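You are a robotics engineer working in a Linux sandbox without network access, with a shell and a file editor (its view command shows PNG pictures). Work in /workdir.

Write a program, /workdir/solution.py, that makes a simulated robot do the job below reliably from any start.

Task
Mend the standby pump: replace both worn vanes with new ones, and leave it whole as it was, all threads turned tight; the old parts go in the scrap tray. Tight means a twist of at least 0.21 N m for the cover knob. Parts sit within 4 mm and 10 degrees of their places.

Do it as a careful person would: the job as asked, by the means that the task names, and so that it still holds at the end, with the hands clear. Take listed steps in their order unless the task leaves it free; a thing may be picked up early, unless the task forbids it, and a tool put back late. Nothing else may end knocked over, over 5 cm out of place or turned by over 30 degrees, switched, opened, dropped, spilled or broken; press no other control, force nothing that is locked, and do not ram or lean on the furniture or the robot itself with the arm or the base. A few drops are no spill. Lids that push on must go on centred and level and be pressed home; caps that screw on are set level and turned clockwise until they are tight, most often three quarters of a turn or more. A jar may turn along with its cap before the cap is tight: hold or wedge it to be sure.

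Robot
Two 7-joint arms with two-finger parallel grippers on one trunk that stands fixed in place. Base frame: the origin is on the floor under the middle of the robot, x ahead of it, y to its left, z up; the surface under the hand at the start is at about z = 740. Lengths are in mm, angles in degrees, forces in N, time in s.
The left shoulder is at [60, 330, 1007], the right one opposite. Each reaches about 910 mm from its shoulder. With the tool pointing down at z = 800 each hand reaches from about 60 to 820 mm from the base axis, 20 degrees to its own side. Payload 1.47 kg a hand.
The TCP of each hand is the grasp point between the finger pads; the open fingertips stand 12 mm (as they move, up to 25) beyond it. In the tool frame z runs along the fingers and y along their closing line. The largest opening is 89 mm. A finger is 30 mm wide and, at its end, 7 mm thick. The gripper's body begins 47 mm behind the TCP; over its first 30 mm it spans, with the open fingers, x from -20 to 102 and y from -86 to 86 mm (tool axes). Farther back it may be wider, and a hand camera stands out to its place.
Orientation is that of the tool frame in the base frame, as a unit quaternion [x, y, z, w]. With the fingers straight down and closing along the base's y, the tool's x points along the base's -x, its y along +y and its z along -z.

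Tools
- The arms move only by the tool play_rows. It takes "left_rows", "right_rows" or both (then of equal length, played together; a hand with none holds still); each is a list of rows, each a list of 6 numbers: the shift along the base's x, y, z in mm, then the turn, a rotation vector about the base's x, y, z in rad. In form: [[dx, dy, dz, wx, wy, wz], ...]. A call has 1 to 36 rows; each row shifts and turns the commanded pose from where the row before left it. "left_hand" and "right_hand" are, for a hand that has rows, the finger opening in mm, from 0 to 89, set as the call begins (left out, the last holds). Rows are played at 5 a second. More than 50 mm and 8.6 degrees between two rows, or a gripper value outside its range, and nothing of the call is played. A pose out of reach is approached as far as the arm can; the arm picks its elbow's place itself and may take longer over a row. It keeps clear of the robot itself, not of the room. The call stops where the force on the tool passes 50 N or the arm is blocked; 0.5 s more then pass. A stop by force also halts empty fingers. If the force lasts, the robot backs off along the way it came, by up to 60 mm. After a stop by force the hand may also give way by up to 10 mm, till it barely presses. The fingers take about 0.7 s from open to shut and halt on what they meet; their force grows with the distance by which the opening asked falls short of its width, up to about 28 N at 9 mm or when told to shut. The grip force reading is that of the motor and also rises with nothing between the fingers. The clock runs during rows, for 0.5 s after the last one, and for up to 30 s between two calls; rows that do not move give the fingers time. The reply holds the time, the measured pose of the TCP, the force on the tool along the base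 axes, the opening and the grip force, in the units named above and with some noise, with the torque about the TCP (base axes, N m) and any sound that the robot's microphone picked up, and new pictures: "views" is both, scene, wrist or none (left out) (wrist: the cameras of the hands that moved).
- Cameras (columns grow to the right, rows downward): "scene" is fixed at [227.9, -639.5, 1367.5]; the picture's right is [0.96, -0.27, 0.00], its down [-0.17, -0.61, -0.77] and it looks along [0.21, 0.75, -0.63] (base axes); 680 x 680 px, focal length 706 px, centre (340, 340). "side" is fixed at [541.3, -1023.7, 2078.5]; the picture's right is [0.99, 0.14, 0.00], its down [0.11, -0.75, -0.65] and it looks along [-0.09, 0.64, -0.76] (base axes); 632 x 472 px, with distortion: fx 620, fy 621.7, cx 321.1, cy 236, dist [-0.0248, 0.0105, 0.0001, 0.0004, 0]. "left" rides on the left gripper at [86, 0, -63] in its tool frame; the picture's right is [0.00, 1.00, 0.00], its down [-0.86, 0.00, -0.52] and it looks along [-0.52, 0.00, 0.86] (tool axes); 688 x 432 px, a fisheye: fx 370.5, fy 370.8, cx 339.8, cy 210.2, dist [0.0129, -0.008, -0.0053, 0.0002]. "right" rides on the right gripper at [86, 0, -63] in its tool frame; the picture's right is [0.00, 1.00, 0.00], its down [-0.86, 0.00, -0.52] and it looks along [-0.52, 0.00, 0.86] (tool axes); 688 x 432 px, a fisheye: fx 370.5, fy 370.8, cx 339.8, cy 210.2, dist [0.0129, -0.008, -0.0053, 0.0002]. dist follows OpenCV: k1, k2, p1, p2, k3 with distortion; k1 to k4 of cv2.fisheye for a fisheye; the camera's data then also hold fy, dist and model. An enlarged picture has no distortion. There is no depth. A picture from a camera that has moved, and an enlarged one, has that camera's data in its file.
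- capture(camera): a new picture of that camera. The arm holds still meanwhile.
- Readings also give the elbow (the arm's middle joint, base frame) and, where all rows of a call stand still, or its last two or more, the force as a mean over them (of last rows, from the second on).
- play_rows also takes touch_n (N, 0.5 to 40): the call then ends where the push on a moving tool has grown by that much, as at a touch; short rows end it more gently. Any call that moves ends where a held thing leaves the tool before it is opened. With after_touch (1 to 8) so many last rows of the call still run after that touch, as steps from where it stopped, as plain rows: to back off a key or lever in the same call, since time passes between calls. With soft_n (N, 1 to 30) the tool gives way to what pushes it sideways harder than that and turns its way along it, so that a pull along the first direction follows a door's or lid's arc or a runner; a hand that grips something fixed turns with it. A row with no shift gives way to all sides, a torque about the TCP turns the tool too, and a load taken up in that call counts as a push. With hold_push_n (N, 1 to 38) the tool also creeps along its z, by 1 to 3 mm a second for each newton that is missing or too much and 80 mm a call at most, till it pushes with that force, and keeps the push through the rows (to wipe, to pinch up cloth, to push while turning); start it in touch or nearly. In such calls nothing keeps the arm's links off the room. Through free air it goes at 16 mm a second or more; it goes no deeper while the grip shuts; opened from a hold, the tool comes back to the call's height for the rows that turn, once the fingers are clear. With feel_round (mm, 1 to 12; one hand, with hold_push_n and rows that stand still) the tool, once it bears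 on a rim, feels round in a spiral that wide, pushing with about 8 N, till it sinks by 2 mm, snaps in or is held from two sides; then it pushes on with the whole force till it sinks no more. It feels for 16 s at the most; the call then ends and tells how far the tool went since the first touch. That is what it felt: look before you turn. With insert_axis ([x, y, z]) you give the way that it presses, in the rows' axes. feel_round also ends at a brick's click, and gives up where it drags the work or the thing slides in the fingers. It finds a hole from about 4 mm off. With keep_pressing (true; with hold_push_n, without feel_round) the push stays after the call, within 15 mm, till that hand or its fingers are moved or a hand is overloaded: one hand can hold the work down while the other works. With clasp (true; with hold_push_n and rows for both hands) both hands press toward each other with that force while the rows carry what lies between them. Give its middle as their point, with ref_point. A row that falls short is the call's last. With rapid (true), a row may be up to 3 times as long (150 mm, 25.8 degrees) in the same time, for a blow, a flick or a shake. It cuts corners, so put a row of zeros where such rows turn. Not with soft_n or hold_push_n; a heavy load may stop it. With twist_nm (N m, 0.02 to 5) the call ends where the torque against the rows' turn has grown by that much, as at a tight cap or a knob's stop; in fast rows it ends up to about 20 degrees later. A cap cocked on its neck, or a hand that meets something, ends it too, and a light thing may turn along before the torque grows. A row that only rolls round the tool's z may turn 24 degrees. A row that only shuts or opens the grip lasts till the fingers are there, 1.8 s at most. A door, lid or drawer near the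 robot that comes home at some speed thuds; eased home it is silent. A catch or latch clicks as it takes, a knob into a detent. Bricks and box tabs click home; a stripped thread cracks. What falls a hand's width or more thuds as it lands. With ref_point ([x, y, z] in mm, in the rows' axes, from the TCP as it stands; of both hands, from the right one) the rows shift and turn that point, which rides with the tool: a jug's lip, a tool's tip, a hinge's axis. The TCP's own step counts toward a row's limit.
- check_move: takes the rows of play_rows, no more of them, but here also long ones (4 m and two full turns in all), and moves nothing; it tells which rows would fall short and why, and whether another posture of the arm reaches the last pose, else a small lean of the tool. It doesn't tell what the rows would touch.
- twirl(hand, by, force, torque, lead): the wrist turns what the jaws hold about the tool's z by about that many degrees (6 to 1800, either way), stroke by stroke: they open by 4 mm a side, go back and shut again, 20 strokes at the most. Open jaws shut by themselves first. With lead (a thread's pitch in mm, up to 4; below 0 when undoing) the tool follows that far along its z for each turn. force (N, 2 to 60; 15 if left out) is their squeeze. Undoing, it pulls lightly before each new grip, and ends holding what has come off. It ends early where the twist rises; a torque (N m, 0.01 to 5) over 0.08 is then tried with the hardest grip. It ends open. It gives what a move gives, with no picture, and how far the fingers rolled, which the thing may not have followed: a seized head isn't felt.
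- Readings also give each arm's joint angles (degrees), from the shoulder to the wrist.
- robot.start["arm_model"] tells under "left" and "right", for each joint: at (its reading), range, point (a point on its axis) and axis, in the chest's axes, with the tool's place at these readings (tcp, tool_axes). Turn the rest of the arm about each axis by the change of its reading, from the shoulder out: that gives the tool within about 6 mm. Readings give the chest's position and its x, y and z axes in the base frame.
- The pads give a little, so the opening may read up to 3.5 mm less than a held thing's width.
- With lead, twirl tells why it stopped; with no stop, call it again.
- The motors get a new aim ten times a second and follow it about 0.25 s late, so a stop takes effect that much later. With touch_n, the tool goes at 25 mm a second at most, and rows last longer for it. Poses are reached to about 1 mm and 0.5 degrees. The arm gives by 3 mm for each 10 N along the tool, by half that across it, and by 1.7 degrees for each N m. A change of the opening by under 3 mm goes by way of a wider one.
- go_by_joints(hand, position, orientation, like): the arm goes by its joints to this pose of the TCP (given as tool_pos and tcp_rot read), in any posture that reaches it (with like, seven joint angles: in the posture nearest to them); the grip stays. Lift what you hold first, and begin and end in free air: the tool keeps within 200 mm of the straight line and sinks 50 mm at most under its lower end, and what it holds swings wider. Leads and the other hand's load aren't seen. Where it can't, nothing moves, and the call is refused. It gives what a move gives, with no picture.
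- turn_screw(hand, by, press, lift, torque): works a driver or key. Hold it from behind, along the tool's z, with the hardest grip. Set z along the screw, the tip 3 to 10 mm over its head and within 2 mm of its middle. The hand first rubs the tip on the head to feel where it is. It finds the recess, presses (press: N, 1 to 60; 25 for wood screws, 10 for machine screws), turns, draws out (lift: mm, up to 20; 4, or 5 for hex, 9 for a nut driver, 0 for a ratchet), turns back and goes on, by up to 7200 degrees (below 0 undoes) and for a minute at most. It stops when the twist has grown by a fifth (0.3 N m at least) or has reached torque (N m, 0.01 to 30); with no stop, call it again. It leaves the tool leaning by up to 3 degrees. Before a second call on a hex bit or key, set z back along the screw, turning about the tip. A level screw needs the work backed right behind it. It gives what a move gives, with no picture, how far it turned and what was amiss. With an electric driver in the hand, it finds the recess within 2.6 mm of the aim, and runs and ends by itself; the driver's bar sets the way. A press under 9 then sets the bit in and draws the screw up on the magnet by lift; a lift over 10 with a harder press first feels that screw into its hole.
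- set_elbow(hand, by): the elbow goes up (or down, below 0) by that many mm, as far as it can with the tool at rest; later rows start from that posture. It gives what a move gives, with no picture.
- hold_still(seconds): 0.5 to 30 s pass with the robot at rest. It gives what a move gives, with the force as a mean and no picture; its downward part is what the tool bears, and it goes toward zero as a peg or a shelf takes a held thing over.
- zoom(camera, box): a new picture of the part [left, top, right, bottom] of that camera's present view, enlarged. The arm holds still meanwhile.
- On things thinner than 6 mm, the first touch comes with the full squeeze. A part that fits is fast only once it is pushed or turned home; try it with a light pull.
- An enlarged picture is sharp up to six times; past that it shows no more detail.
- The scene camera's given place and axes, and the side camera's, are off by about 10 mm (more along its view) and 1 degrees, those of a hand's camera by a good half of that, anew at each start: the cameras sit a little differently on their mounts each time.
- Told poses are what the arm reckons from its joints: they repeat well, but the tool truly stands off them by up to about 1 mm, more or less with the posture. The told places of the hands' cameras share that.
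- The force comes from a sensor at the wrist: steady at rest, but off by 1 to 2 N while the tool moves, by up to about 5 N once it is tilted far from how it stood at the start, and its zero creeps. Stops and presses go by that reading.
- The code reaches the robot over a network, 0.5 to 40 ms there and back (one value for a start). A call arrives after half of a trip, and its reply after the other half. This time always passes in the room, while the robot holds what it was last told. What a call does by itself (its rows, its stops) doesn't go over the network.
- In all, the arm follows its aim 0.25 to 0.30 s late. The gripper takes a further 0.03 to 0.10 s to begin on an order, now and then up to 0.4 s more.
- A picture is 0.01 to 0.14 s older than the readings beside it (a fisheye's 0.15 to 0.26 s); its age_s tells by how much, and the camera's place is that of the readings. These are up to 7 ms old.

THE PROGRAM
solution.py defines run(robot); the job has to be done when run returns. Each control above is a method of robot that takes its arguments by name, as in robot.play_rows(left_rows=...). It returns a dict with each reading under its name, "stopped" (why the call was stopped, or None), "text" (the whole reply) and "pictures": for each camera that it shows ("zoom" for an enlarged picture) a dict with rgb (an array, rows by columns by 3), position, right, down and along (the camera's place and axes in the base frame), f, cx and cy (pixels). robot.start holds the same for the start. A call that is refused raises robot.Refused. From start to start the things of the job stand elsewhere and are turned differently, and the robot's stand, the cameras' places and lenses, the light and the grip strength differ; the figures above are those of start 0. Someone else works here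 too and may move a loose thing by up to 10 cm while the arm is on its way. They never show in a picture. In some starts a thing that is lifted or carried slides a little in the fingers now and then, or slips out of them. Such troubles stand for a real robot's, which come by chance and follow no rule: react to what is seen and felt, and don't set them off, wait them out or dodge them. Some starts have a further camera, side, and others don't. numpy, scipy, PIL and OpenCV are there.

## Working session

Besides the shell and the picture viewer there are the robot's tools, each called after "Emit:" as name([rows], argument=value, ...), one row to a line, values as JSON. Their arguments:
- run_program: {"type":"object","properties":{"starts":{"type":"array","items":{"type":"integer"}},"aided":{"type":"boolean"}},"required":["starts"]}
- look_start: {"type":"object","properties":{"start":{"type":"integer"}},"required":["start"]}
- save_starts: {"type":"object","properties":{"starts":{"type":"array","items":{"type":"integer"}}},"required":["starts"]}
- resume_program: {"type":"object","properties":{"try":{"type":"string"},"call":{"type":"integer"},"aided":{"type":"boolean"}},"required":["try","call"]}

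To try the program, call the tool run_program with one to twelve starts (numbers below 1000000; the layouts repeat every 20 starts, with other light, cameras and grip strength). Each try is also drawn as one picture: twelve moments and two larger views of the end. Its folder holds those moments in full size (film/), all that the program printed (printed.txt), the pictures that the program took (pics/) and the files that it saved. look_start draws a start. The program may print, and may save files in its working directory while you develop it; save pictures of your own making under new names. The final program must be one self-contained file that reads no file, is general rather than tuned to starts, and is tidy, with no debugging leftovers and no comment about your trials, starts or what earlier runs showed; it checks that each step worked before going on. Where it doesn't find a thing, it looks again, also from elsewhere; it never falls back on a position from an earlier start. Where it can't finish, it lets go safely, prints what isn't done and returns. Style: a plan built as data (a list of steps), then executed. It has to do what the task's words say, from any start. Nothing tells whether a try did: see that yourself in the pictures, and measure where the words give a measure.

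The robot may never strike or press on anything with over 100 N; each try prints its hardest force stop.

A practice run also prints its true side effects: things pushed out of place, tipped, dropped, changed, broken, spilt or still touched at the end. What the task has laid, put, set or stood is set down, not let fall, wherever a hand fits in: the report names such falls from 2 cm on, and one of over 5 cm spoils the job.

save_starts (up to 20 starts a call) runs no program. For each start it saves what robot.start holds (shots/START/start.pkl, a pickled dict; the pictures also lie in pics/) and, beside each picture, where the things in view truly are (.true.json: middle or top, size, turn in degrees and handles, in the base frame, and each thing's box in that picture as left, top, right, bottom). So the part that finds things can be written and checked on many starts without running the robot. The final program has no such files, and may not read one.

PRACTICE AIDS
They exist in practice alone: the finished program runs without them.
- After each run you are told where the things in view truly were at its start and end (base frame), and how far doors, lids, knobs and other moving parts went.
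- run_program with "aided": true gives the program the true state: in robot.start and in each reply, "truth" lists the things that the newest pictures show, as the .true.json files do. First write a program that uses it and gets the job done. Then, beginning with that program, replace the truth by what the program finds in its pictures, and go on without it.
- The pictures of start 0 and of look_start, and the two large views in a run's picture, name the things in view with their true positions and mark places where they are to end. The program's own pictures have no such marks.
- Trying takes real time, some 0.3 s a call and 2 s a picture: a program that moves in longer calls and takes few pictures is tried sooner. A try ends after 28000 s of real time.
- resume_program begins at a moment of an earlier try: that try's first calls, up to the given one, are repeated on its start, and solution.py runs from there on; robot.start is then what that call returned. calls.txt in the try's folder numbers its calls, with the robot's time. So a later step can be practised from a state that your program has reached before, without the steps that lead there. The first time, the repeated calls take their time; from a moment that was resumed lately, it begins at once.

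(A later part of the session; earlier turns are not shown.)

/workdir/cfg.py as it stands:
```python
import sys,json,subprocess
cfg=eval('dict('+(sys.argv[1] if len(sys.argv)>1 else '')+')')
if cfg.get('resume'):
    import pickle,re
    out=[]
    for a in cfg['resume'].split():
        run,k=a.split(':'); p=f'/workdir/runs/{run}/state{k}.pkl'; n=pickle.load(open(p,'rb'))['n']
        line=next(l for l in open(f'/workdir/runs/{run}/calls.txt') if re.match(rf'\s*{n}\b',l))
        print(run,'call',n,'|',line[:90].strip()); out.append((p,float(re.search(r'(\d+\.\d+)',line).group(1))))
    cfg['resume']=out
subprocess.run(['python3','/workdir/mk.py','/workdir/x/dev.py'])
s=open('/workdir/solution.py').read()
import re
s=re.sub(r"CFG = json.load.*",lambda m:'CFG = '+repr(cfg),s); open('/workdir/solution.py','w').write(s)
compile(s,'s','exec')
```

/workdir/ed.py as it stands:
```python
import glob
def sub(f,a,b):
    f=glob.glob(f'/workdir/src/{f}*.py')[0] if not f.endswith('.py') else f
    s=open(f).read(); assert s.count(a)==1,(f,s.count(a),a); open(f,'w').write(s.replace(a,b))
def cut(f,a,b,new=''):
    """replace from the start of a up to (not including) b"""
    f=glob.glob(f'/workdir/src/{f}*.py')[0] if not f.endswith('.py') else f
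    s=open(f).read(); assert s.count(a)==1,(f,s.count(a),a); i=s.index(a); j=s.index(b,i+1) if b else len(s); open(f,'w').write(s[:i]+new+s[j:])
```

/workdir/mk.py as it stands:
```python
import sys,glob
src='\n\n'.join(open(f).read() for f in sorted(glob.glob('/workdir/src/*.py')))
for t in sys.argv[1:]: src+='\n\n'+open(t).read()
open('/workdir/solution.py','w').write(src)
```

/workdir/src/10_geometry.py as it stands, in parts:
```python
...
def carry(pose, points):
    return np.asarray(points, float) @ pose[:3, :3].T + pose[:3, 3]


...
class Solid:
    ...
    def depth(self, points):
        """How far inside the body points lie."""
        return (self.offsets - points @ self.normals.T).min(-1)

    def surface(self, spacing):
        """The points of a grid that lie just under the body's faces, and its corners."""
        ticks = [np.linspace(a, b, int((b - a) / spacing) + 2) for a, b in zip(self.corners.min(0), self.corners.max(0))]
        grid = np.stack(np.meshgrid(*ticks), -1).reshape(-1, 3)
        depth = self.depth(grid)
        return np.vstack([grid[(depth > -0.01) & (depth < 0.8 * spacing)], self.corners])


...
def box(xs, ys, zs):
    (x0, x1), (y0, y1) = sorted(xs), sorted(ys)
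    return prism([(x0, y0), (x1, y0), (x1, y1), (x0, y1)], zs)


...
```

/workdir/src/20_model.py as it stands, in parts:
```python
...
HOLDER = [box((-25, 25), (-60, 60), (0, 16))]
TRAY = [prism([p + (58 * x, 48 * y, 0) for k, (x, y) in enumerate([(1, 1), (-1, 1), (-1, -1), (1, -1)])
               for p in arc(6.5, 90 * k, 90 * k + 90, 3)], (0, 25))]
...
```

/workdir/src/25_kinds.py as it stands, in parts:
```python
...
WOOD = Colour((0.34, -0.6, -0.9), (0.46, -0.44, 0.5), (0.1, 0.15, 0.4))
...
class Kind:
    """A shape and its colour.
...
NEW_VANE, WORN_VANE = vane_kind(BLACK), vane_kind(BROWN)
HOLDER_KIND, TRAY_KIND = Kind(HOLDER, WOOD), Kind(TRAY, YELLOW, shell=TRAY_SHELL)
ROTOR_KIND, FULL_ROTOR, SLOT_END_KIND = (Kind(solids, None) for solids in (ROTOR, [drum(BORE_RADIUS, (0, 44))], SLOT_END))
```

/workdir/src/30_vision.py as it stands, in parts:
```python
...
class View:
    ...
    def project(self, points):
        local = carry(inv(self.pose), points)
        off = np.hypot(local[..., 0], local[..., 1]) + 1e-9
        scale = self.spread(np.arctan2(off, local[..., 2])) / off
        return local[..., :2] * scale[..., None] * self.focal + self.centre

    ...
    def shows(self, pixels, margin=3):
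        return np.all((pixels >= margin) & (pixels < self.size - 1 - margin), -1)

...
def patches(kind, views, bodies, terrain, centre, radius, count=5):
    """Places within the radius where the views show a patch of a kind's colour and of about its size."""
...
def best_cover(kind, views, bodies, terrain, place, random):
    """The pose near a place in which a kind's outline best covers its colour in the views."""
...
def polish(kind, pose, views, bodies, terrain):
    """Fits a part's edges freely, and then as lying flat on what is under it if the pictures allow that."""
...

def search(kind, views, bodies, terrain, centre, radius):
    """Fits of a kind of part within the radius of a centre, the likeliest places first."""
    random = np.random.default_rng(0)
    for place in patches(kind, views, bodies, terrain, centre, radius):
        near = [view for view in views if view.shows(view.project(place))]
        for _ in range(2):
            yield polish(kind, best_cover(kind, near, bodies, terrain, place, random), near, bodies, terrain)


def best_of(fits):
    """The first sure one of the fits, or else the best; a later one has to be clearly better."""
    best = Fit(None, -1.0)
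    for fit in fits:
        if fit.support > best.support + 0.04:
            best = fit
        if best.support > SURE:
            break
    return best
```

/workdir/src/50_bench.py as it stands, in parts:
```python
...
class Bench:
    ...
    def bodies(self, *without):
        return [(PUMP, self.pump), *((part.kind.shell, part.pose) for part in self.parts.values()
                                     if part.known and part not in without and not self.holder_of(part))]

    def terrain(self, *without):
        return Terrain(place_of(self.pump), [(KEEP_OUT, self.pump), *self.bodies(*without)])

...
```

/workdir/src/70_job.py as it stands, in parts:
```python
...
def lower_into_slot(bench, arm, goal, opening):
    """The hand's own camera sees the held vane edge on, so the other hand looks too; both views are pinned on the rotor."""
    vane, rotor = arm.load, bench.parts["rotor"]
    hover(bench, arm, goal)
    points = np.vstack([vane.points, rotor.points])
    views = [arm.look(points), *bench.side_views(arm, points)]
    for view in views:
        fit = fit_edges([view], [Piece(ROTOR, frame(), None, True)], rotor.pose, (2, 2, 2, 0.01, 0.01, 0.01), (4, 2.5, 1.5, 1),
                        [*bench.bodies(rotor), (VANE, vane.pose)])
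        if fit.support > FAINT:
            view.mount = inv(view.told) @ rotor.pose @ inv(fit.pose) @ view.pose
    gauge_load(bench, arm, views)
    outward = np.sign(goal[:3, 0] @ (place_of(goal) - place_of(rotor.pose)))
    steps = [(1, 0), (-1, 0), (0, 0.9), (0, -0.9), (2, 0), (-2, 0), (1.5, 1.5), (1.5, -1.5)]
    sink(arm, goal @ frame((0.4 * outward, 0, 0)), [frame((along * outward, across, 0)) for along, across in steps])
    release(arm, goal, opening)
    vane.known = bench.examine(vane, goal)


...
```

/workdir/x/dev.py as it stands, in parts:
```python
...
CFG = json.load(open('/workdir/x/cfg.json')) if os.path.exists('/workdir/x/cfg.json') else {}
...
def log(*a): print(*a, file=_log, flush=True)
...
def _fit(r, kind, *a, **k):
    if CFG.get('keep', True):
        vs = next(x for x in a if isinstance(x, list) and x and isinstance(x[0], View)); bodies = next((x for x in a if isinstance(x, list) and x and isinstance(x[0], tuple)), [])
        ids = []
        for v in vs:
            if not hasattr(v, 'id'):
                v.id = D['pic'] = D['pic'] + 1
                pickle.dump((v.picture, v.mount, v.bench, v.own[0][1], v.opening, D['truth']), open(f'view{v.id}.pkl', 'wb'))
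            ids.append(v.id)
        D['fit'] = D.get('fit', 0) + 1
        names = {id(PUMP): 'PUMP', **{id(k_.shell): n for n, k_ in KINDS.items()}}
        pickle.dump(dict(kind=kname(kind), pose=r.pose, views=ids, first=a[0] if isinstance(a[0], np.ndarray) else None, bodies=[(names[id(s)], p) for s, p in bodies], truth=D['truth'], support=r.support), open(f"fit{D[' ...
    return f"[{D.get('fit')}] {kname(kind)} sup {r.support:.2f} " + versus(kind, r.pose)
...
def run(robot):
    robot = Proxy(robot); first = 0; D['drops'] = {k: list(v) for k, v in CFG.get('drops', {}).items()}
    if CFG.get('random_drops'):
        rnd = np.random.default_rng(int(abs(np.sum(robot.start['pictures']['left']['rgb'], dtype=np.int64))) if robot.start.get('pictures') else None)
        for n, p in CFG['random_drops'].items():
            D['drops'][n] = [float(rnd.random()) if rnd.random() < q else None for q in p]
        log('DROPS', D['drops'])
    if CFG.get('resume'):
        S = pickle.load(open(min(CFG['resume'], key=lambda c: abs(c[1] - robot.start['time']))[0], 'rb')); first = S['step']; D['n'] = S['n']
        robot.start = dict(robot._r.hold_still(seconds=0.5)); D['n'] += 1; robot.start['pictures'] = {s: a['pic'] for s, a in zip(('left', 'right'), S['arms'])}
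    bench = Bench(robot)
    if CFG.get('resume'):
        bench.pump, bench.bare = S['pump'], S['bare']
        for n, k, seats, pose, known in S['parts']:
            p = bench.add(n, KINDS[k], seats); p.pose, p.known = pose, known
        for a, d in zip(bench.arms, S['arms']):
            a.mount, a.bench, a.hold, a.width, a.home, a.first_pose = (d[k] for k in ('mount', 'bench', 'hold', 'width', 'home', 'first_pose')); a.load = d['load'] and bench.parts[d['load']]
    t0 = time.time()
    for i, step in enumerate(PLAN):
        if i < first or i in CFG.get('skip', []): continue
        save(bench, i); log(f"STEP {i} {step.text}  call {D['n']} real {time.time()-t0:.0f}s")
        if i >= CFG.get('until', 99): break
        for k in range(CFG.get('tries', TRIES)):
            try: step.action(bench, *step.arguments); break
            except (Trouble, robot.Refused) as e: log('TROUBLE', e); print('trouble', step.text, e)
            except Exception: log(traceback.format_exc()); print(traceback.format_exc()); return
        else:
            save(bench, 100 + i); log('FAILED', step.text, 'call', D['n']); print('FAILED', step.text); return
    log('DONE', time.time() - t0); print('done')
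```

View /workdir/v/o.png

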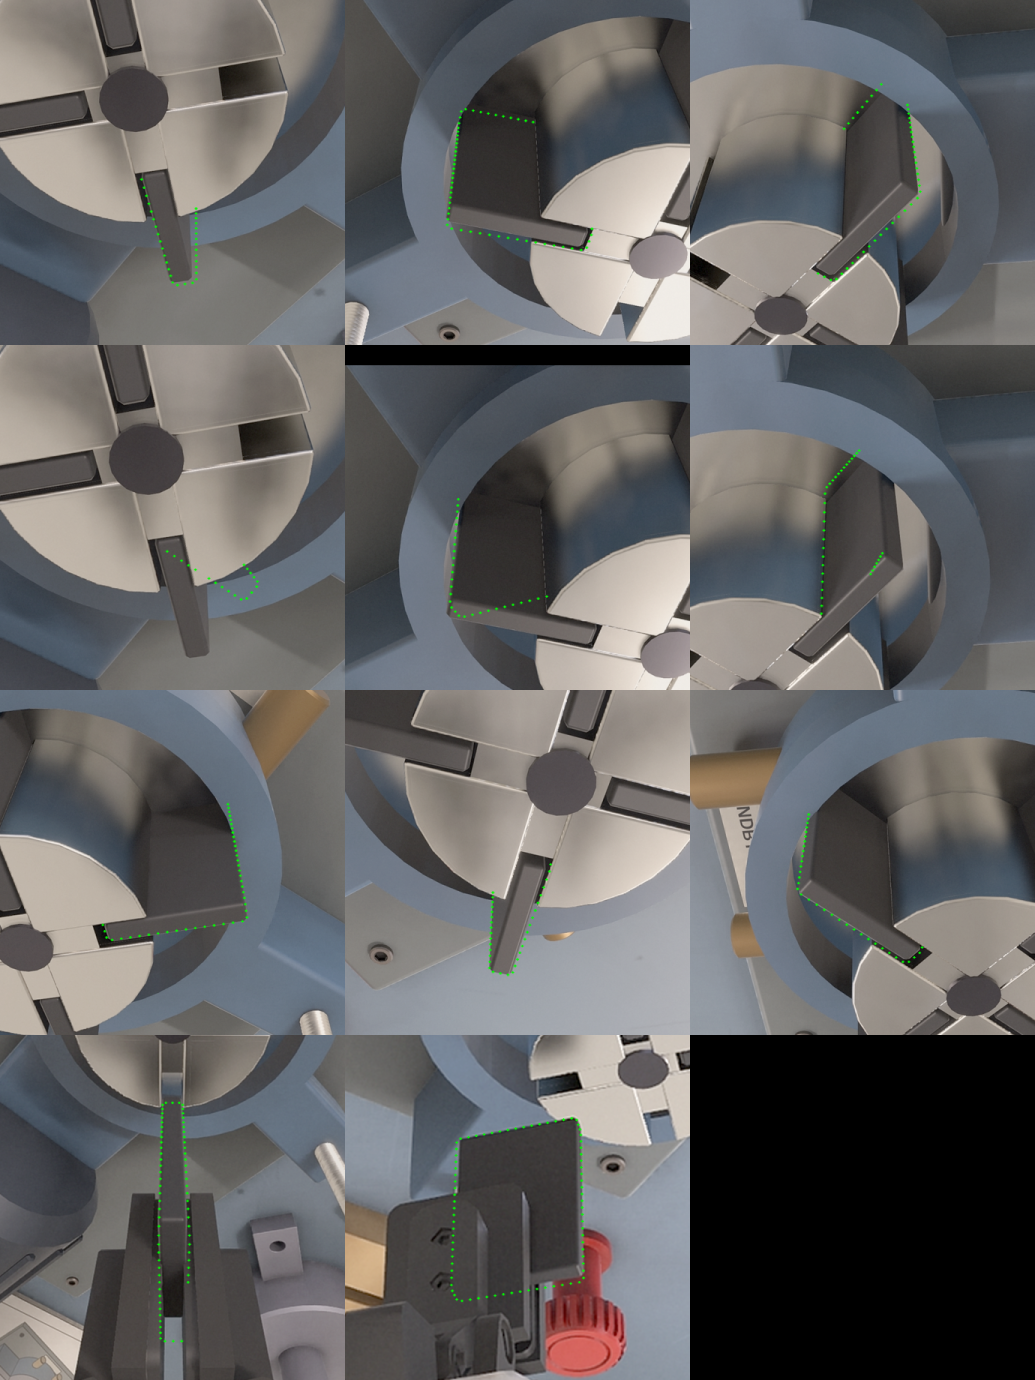

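```bash
cd /workdir && cat > e4.py <<'EOF'
from ed import *
sub('20','''TRAY = [''','''HOLDER_SHELL = [*(box((-25, 25), ys, (0, 16)) for ys in ((-60, -33.5), (-26.5, 26.5), (33.5, 60))),
                *(box((16 * s, 25 * s), (-60, 60), (0, 16)) for s in (1, -1))]
TRAY = [''')
sub('25','Kind(HOLDER, WOOD)','Kind(HOLDER, WOOD, shell=HOLDER_SHELL)')
cut('30','def search(','def best_of(','''def buried(kind, pose, bodies, level):
    """Whether a part in this pose would be sunk in the bench, or have its handle inside one of the bodies."""
    points = carry(pose, kind.handle.surface(4))
    depths = [solid.depth(carry(inv(at), points)).max() for solids, at in bodies for solid in solids]
    return max(*depths, level - carry(pose, kind.skin)[:, 2].min()) > 3.5


def search(kind, views, bodies, terrain, centre, radius):
    """Fits of a kind of part within the radius of a centre, the likeliest places first."""
    random = np.random.default_rng(0)
    for place in patches(kind, views, bodies, terrain, centre, radius):
        near = [view for view in views if view.shows(view.project(place))]
        for _ in range(2):
            fit = polish(kind, best_cover(kind, near, bodies, terrain, place, random), near, bodies, terrain)
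            if not (kind.tumbles and buried(kind, fit.pose, bodies, terrain.level)):
                yield fit


''')
sub('70','(2, 2, 2, 0.01, 0.01, 0.01)','(2, 2, 0.05, 0.01, 0.01, 0.01)')
f='x/dev.py'
sub(f,"except (Trouble, robot.Refused) as e: log('TROUBLE', e);","except (Trouble, robot.Refused) as e: log('TROUBLE', e);")
sub(f,"""    if CFG.get('keep', True):""","""    if CFG.get('keep', True):""")
sub(f,"pickle.dump((v.picture, v.mount, v.bench, v.own[0][1], v.opening, D['truth']), open(f'view{v.id}.pkl', 'wb'))","pickle.dump((v.picture, v.mount, v.bench, v.own[0][1], v.opening, D['truth']), open(f'view{v.id}.pkl', 'wb'))")
EOF
python3 e4.py; du -sh runs/022_start0 runs; df -h /workdir | tail -1; free -m
python3 cfg.py "tries=4,until=16,random_drops={'left knob':[.6],'right knob':[.6],'first worn vane':[.6],'second worn vane':[.5],'first new vane':[.7],'second new vane':[.6],'cover':[0,.8]}"
```

```text
211M	runs/022_start0
1.5G	runs
/dev/vda        252G  3.2G   79G   4% /
               total        used        free      shared  buff/cache   available
Mem:            3984         353        3558          13         297        3631
Swap:              0           0           0
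```

Emit:
run_program(starts=[1,2,3,6,8,9,14,19], aided=true)

```text
start 1: the program ran to its end; ended at 1301 s after 588 calls; force stops 0; side effects: none; picture: runs/024_start1/film.png
truly, at the start (base frame, mm): pump cover middle [420.0, 10.0, 821.0], turned -90.0 degrees; carbon vane middle [410.0, 260.0, 762.0], turned 0.0 degrees; carbon vane middle [410.0, 200.0, 762.0], turned 0.0 degrees; cover knob middle [420.0, 92.0, 824.0], turned -90.0 degrees; cover knob middle [420.0, -72.0, 824.0], turned -90.0 degrees; scrap tray top [388.0, -236.0, 744.0], turned -85.0 degrees; scrap tray middle [388.0, -236.0, 752.0], turned -85.0 degrees; tin middle [480.0, -415.0, 749.0], turned -81.0 degrees; loupe middle [390.0, -425.0, 749.0], turned -90.0 degrees; tin middle [300.0, -420.0, 749.0], turned -115.0 degrees
truly, at the end (base frame, mm): pump cover middle [420.0, 10.0, 821.0], turned -90.0 degrees; carbon vane middle [398.0, 27.0, 795.0], turned -44.0 degrees; carbon vane middle [440.0, 27.0, 795.0], turned 51.0 degrees; cover knob middle [345.0, 154.0, 762.0], turned 179.0 degrees; cover knob middle [431.0, -119.0, 762.0], turned 152.0 degrees; worn vane middle [386.0, -232.0, 746.0], turned 97.0 degrees; worn vane middle [393.0, -203.0, 749.0], turned 102.0 degrees; scrap tray top [388.0, -237.0, 744.0], turned -85.0 degrees; scrap tray middle [388.0, -237.0, 752.0], turned -85.0 degrees; tin middle [300.0, -420.0, 749.0], turned -115.0 degrees; loupe middle [390.0, -425.0, 749.0], turned -90.0 degrees; leaflet middle [764.0, 67.0, 873.0], turned -88.0 degrees; tin middle [480.0, -415.0, 749.0], turned -81.0 degrees
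trouble set the right knob aside the right knob slipped out of the right hand
trouble lay the first worn vane in the scrap tray the tray is not where it was
trouble fit the second new vane the second new vane slipped out of the left hand
trouble put the cover back the cover slipped out of the left hand
trouble put the cover back the cover slipped out of the left hand
trouble put the cover back the cover does not go down into its seat
done

start 2: the program ran to its end; ended at 1798 s after 936 calls; force stops 0; side effects: none; picture: runs/024_start2/film.png
truly, at the start (base frame, mm): pump cover middle [420.0, 10.0, 821.0], turned -90.0 degrees; carbon vane middle [410.0, 260.0, 762.0], turned 0.0 degrees; carbon vane middle [410.0, 200.0, 762.0], turned 0.0 degrees; cover knob middle [420.0, 92.0, 824.0], turned -90.0 degrees; cover knob middle [420.0, -72.0, 824.0], turned -90.0 degrees; scrap tray top [469.0, -253.0, 744.0], turned -88.0 degrees; scrap tray middle [469.0, -253.0, 752.0], turned -88.0 degrees
truly, at the end (base frame, mm): pump cover middle [530.0, 234.0, 771.0], turned -120.0 degrees; carbon vane middle [437.0, -12.0, 795.0], turned -45.0 degrees; carbon vane middle [276.0, 102.0, 742.0], turned 17.0 degrees; carbon vane middle [403.0, -12.0, 795.0], turned -135.0 degrees; carbon vane middle [442.0, 27.0, 795.0], turned 45.0 degrees; cover knob middle [346.0, 154.0, 762.0], turned 180.0 degrees; cover knob middle [348.0, -181.0, 762.0], turned 123.0 degrees; worn vane middle [466.0, -277.0, 746.0], turned 91.0 degrees; worn vane middle [476.0, -228.0, 746.0], turned 95.0 degrees; scrap tray top [470.0, -253.0, 744.0], turned -88.0 degrees; scrap tray middle [470.0, -253.0, 752.0], turned -88.0 degrees; leaflet middle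 [748.0, 10.0, 873.0], turned -93.0 degrees; tin middle [480.0, -415.0, 749.0], turned -81.0 degrees; loupe middle [390.0, -425.0, 749.0], turned -90.0 degrees
trouble set the right knob aside the right knob slipped out of the right hand
trouble lay the second worn vane in the scrap tray the second worn vane slipped out of the right hand
trouble lay the second worn vane in the scrap tray the second worn vane slipped out of the right hand
trouble lay the second worn vane in the scrap tray the fingers met something on their way to the second worn vane
trouble fit the first new vane the first new vane slipped out of the left hand
trouble fit the first new vane the fingers missed the first new vane
trouble fit the first new vane the fingers missed the first new vane
trouble fit the second new vane the second new vane slipped out of the left hand
trouble fit the second new vane the fingers missed the second new vane
trouble fit the second new vane the second new vane is not where it was
trouble fit the second new vane the fingers missed the second new vane
FAILED fit the second new vane

start 3: the program ran to its end; ended at 986 s after 431 calls; force stops 0; side effects: none; picture: runs/024_start3/film.png
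truly, at the start (base frame, mm): pump cover middle [420.0, 10.0, 821.0], turned -90.0 degrees; carbon vane middle [410.0, 260.0, 762.0], turned 0.0 degrees; carbon vane middle [410.0, 200.0, 762.0], turned 0.0 degrees; cover knob middle [420.0, 92.0, 824.0], turned -90.0 degrees; cover knob middle [420.0, -72.0, 824.0], turned -90.0 degrees; scrap tray top [522.0, -213.0, 744.0], turned -72.0 degrees; scrap tray middle [522.0, -213.0, 752.0], turned -72.0 degrees
truly, at the end (base frame, mm): pump cover middle [527.0, 237.0, 771.0], turned -121.0 degrees; carbon vane middle [410.0, 260.0, 762.0], turned 0.0 degrees; carbon vane middle [455.0, 198.0, 742.0], turned -2.0 degrees; cover knob middle [343.0, 154.0, 762.0], turned 177.0 degrees; cover knob middle [364.0, -148.0, 762.0], turned 33.0 degrees; worn vane middle [511.0, -192.0, 746.0], turned 107.0 degrees; worn vane middle [528.0, -236.0, 746.0], turned 109.0 degrees; scrap tray top [524.0, -214.0, 744.0], turned -72.0 degrees; leaflet middle [743.0, -28.0, 873.0], turned -91.0 degrees; tin middle [300.0, -420.0, 749.0], turned -115.0 degrees; loupe middle [390.0, -425.0, 749.0], turned -90.0 degrees; scrap tray middle [524.0, -214.0, 752.0], turned -72.0 degrees; tin middle [480.0, -415.0, 749.0], turned -81.0 degrees
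trouble set the right knob aside the right knob slipped out of the right hand
trouble lay the first worn vane in the scrap tray the first worn vane slipped out of the left hand
trouble fit the first new vane the first new vane slipped out of the left hand
trouble fit the first new vane the first new vane lies where the fingers cannot get at it
trouble fit the first new vane the first new vane lies where the fingers cannot get at it
trouble fit the first new vane the first new vane lies where the fingers cannot get at it
FAILED fit the first new vane

start 6: the program ran to its end; ended at 1109 s after 472 calls; force stops 0; side effects: none; picture: runs/024_start6/film.png
truly, at the start (base frame, mm): pump cover middle [470.0, 110.0, 821.0], turned -90.0 degrees; carbon vane middle [460.0, 360.0, 762.0], turned 0.0 degrees; carbon vane middle [460.0, 300.0, 762.0], turned 0.0 degrees; cover knob middle [470.0, 192.0, 824.0], turned -90.0 degrees; cover knob middle [470.0, 28.0, 824.0], turned -90.0 degrees; scrap tray top [379.0, -132.0, 744.0], turned -106.0 degrees; scrap tray middle [379.0, -132.0, 752.0], turned -106.0 degrees; tin middle [530.0, -315.0, 749.0], turned -81.0 degrees; loupe middle [440.0, -325.0, 749.0], turned -90.0 degrees; tin middle [350.0, -320.0, 749.0], turned -115.0 degrees; leaflet middle [795.0, 151.0, 873.0], turned -83.0 degrees
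truly, at the end (base frame, mm): pump cover middle [582.0, 334.0, 771.0], turned -120.0 degrees; carbon vane middle [487.0, 88.0, 795.0], turned -45.0 degrees; carbon vane middle [460.0, 360.0, 762.0], turned 0.0 degrees; carbon vane middle [453.0, 88.0, 795.0], turned -135.0 degrees; carbon vane middle [623.0, 181.0, 752.0], turned -123.0 degrees; cover knob middle [406.0, 246.0, 762.0], turned -180.0 degrees; cover knob middle [464.0, -30.0, 762.0], turned -117.0 degrees; worn vane middle [383.0, -109.0, 746.0], turned 75.0 degrees; worn vane middle [372.0, -155.0, 746.0], turned 75.0 degrees; scrap tray top [380.0, -133.0, 744.0], turned -106.0 degrees; scrap tray middle [380.0, -133.0, 752.0], turned -106.0 degrees; leaflet middle [795.0, 151.0, 873.0], turned -83.0 degrees; tin middle [530.0, -315.0, 749.0], turned -81.0 degrees; loupe middle [440.0, -325.0, 749.0], turned -90.0 degrees
trouble set the left knob aside the left knob slipped out of the left hand
trouble fit the first new vane the first new vane slipped out of the left hand
trouble fit the first new vane the first new vane is not where it was
trouble fit the first new vane the fingers missed the first new vane
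trouble fit the first new vane the fingers missed the first new vane
FAILED fit the first new vane

start 8: the program ran to its end; ended at 832 s after 293 calls; force stops 0; side effects: pump worn1 was dropped, not set down; worn vane was let fall 8 cm into its place; picture: runs/024_start8/film.png
truly, at the start (base frame, mm): pump cover middle [420.0, 10.0, 821.0], turned -90.0 degrees; carbon vane middle [410.0, 260.0, 762.0], turned 0.0 degrees; carbon vane middle [410.0, 200.0, 762.0], turned 0.0 degrees; cover knob middle [420.0, 92.0, 824.0], turned -90.0 degrees; cover knob middle [420.0, -72.0, 824.0], turned -90.0 degrees; scrap tray top [432.0, -197.0, 744.0], turned -107.0 degrees; scrap tray middle [432.0, -197.0, 752.0], turned -107.0 degrees
truly, at the end (base frame, mm): pump cover middle [529.0, 235.0, 771.0], turned -120.0 degrees; carbon vane middle [437.0, -12.0, 795.0], turned -45.0 degrees; carbon vane middle [410.0, 260.0, 762.0], turned 0.0 degrees; carbon vane middle [403.0, -12.0, 795.0], turned -135.0 degrees; carbon vane middle [410.0, 200.0, 762.0], turned 0.0 degrees; cover knob middle [345.0, 154.0, 762.0], turned 179.0 degrees; cover knob middle [311.0, -154.0, 762.0], turned 79.0 degrees; worn vane middle [400.0, -103.0, 754.0], turned -178.0 degrees; worn vane middle [398.0, 27.0, 795.0], turned 135.0 degrees; scrap tray top [432.0, -197.0, 744.0], turned -107.0 degrees; scrap tray middle [432.0, -197.0, 752.0], turned -107.0 degrees; leaflet middle [752.0, 24.0, 873.0], turned -93.0 degrees; tin middle [300.0, -420.0, 749.0], turned -115.0 degrees; loupe middle [390.0, -425.0, 749.0], turned -90.0 degrees; tin middle [480.0, -415.0, 749.0], turned -81.0 degrees
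trouble set the right knob aside the right knob slipped out of the right hand
trouble lay the first worn vane in the scrap tray the first worn vane slipped out of the left hand
trouble lay the first worn vane in the scrap tray the fingers missed the first worn vane
trouble lay the first worn vane in the scrap tray the fingers missed the first worn vane
trouble lay the first worn vane in the scrap tray the fingers missed the first worn vane
FAILED lay the first worn vane in the scrap tray

start 9: the program ran to its end; ended at 917 s after 317 calls; force stops 0; side effects: worn vane was let fall 5 cm into its place; picture: runs/024_start9/film.png
truly, at the start (base frame, mm): pump cover middle [420.0, 10.0, 821.0], turned -90.0 degrees; carbon vane middle [410.0, 260.0, 762.0], turned 0.0 degrees; carbon vane middle [410.0, 200.0, 762.0], turned 0.0 degrees; cover knob middle [420.0, 92.0, 824.0], turned -90.0 degrees; cover knob middle [420.0, -72.0, 824.0], turned -90.0 degrees; scrap tray top [519.0, -258.0, 744.0], turned -127.0 degrees; scrap tray middle [519.0, -258.0, 752.0], turned -127.0 degrees; tin middle [480.0, -415.0, 749.0], turned -81.0 degrees; loupe middle [390.0, -425.0, 749.0], turned -90.0 degrees; tin middle [300.0, -420.0, 749.0], turned -115.0 degrees
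truly, at the end (base frame, mm): pump cover middle [420.0, 11.0, 821.0], turned -90.0 degrees; carbon vane middle [437.0, -12.0, 795.0], turned -45.0 degrees; carbon vane middle [398.0, 26.0, 795.0], turned 136.0 degrees; carbon vane middle [403.0, -12.0, 795.0], turned -135.0 degrees; carbon vane middle [442.0, 28.0, 795.0], turned 46.0 degrees; cover knob middle [344.0, 154.0, 762.0], turned 178.0 degrees; cover knob middle [423.0, -135.0, 762.0], turned -90.0 degrees; worn vane middle [531.0, -236.0, 746.0], turned 52.0 degrees; worn vane middle [516.0, -271.0, 746.0], turned -135.0 degrees; scrap tray top [519.0, -258.0, 744.0], turned -127.0 degrees; scrap tray middle [519.0, -258.0, 752.0], turned -127.0 degrees; tin middle [300.0, -420.0, 749.0], turned -115.0 degrees; leaflet middle [765.0, -34.0, 873.0], turned -89.0 degrees; loupe middle [390.0, -425.0, 749.0], turned -90.0 degrees; tin middle [480.0, -415.0, 749.0], turned -81.0 degrees
trouble lay the second worn vane in the scrap tray the second worn vane slipped out of the right hand
done

start 14: the program ran to its end; ended at 1335 s after 558 calls; force stops 0; side effects: none; picture: runs/024_start14/film.png
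truly, at the start (base frame, mm): pump cover middle [420.0, -90.0, 821.0], turned -90.0 degrees; carbon vane middle [410.0, 160.0, 762.0], turned 0.0 degrees; carbon vane middle [410.0, 100.0, 762.0], turned 0.0 degrees; cover knob middle [420.0, -8.0, 824.0], turned -90.0 degrees; cover knob middle [420.0, -172.0, 824.0], turned -90.0 degrees; scrap tray top [536.0, -324.0, 744.0], turned -123.0 degrees; scrap tray middle [536.0, -324.0, 752.0], turned -123.0 degrees; leaflet middle [747.0, -95.0, 873.0], turned -92.0 degrees
truly, at the end (base frame, mm): pump cover middle [421.0, -91.0, 821.0], turned -90.0 degrees; carbon vane middle [437.0, -112.0, 795.0], turned -45.0 degrees; carbon vane middle [398.0, -72.0, 795.0], turned -44.0 degrees; carbon vane middle [403.0, -112.0, 795.0], turned -135.0 degrees; carbon vane middle [442.0, -73.0, 795.0], turned 45.0 degrees; cover knob middle [324.0, 70.0, 762.0], turned 122.0 degrees; cover knob middle [341.0, -435.0, 762.0], turned -129.0 degrees; worn vane middle [547.0, -301.0, 746.0], turned 58.0 degrees; worn vane middle [525.0, -344.0, 746.0], turned -122.0 degrees; scrap tray top [537.0, -324.0, 744.0], turned -123.0 degrees; scrap tray middle [537.0, -324.0, 752.0], turned -123.0 degrees; leaflet middle [747.0, -95.0, 873.0], turned -92.0 degrees; tin middle [300.0, -523.0, 749.0], turned -115.0 degrees; loupe middle [390.0, -525.0, 749.0], turned -90.0 degrees; tin middle [480.0, -515.0, 749.0], turned -81.0 degrees
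trouble set the left knob aside the left knob slipped out of the left hand
trouble set the right knob aside the right knob slipped out of the right hand
trouble set the right knob aside the fingers met something on their way to the right knob
trouble fit the first new vane the first new vane slipped out of the left hand
trouble fit the second new vane the second new vane slipped out of the left hand
trouble fit the second new vane the second new vane lies where the fingers cannot get at it
done

start 19: the program ran to its end; ended at 640 s after 178 calls; force stops 0; side effects: none; picture: runs/024_start19/film.png
truly, at the start (base frame, mm): pump cover middle [420.0, -90.0, 821.0], turned -90.0 degrees; carbon vane middle [410.0, 160.0, 762.0], turned 0.0 degrees; carbon vane middle [410.0, 100.0, 762.0], turned 0.0 degrees; cover knob middle [420.0, -8.0, 824.0], turned -90.0 degrees; cover knob middle [420.0, -172.0, 824.0], turned -90.0 degrees; scrap tray top [414.0, -367.0, 744.0], turned -64.0 degrees; scrap tray middle [414.0, -367.0, 752.0], turned -64.0 degrees
truly, at the end (base frame, mm): pump cover middle [420.0, -90.0, 821.0], turned -90.0 degrees; carbon vane middle [410.0, 160.0, 762.0], turned 0.0 degrees; carbon vane middle [410.0, 100.0, 762.0], turned 0.0 degrees; cover knob middle [344.0, 55.0, 762.0], turned 149.0 degrees; cover knob middle [444.0, -202.0, 761.0], turned 159.0 degrees; scrap tray top [414.0, -367.0, 744.0], turned -64.0 degrees; scrap tray middle [414.0, -367.0, 752.0], turned -64.0 degrees; leaflet middle [735.0, -25.0, 873.0], turned -91.0 degrees; tin middle [480.0, -515.0, 749.0], turned -81.0 degrees; loupe middle [390.0, -525.0, 749.0], turned -90.0 degrees; tin middle [300.0, -520.0, 749.0],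 turned -115.0 degrees
trouble set the right knob aside the right knob slipped out of the right hand
trouble set the right knob aside the right knob lies where the fingers cannot get at it
trouble set the right knob aside the right knob lies where the fingers cannot get at it
trouble set the right knob aside the right knob lies where the fingers cannot get at it
FAILED set the right knob aside
```

```bash
cd /workdir; ls; wc -l src/*; cat mon.txt | tail -5
```

```text
aided.py
aided_lib.py
cams.py
cfg.py
dev_lib.py
dv.py
e1.py
e2.py
e3.py
e4.py
ed.py
lg.sh
mk.py
mk.sh
mon.txt
pics
runs
shots
show.py
solution.py
src
src_bak1
src_bak2
start0
summ.py
t1.py
t_bare.py
t_cal.py
t_col.py
t_dims.py
t_model.py
t_slide.py
t_srch.py
t_stuck.py
t_sup.py
util.py
v
x
   10 src/00_head.py
  171 src/10_geometry.py
   58 src/20_model.py
   56 src/25_kinds.py
  312 src/30_vision.py
  207 src/40_arm.py
  163 src/50_bench.py
  253 src/60_moves.py
  343 src/70_job.py
 1573 total
Mem:            3984         367        2862          13         989        3616
0.31 0.23 0.28 1/130 6005
24920 00:03:02 python3.13
13560 00:01:54 process_api
 5284 00:00:00 bash
```

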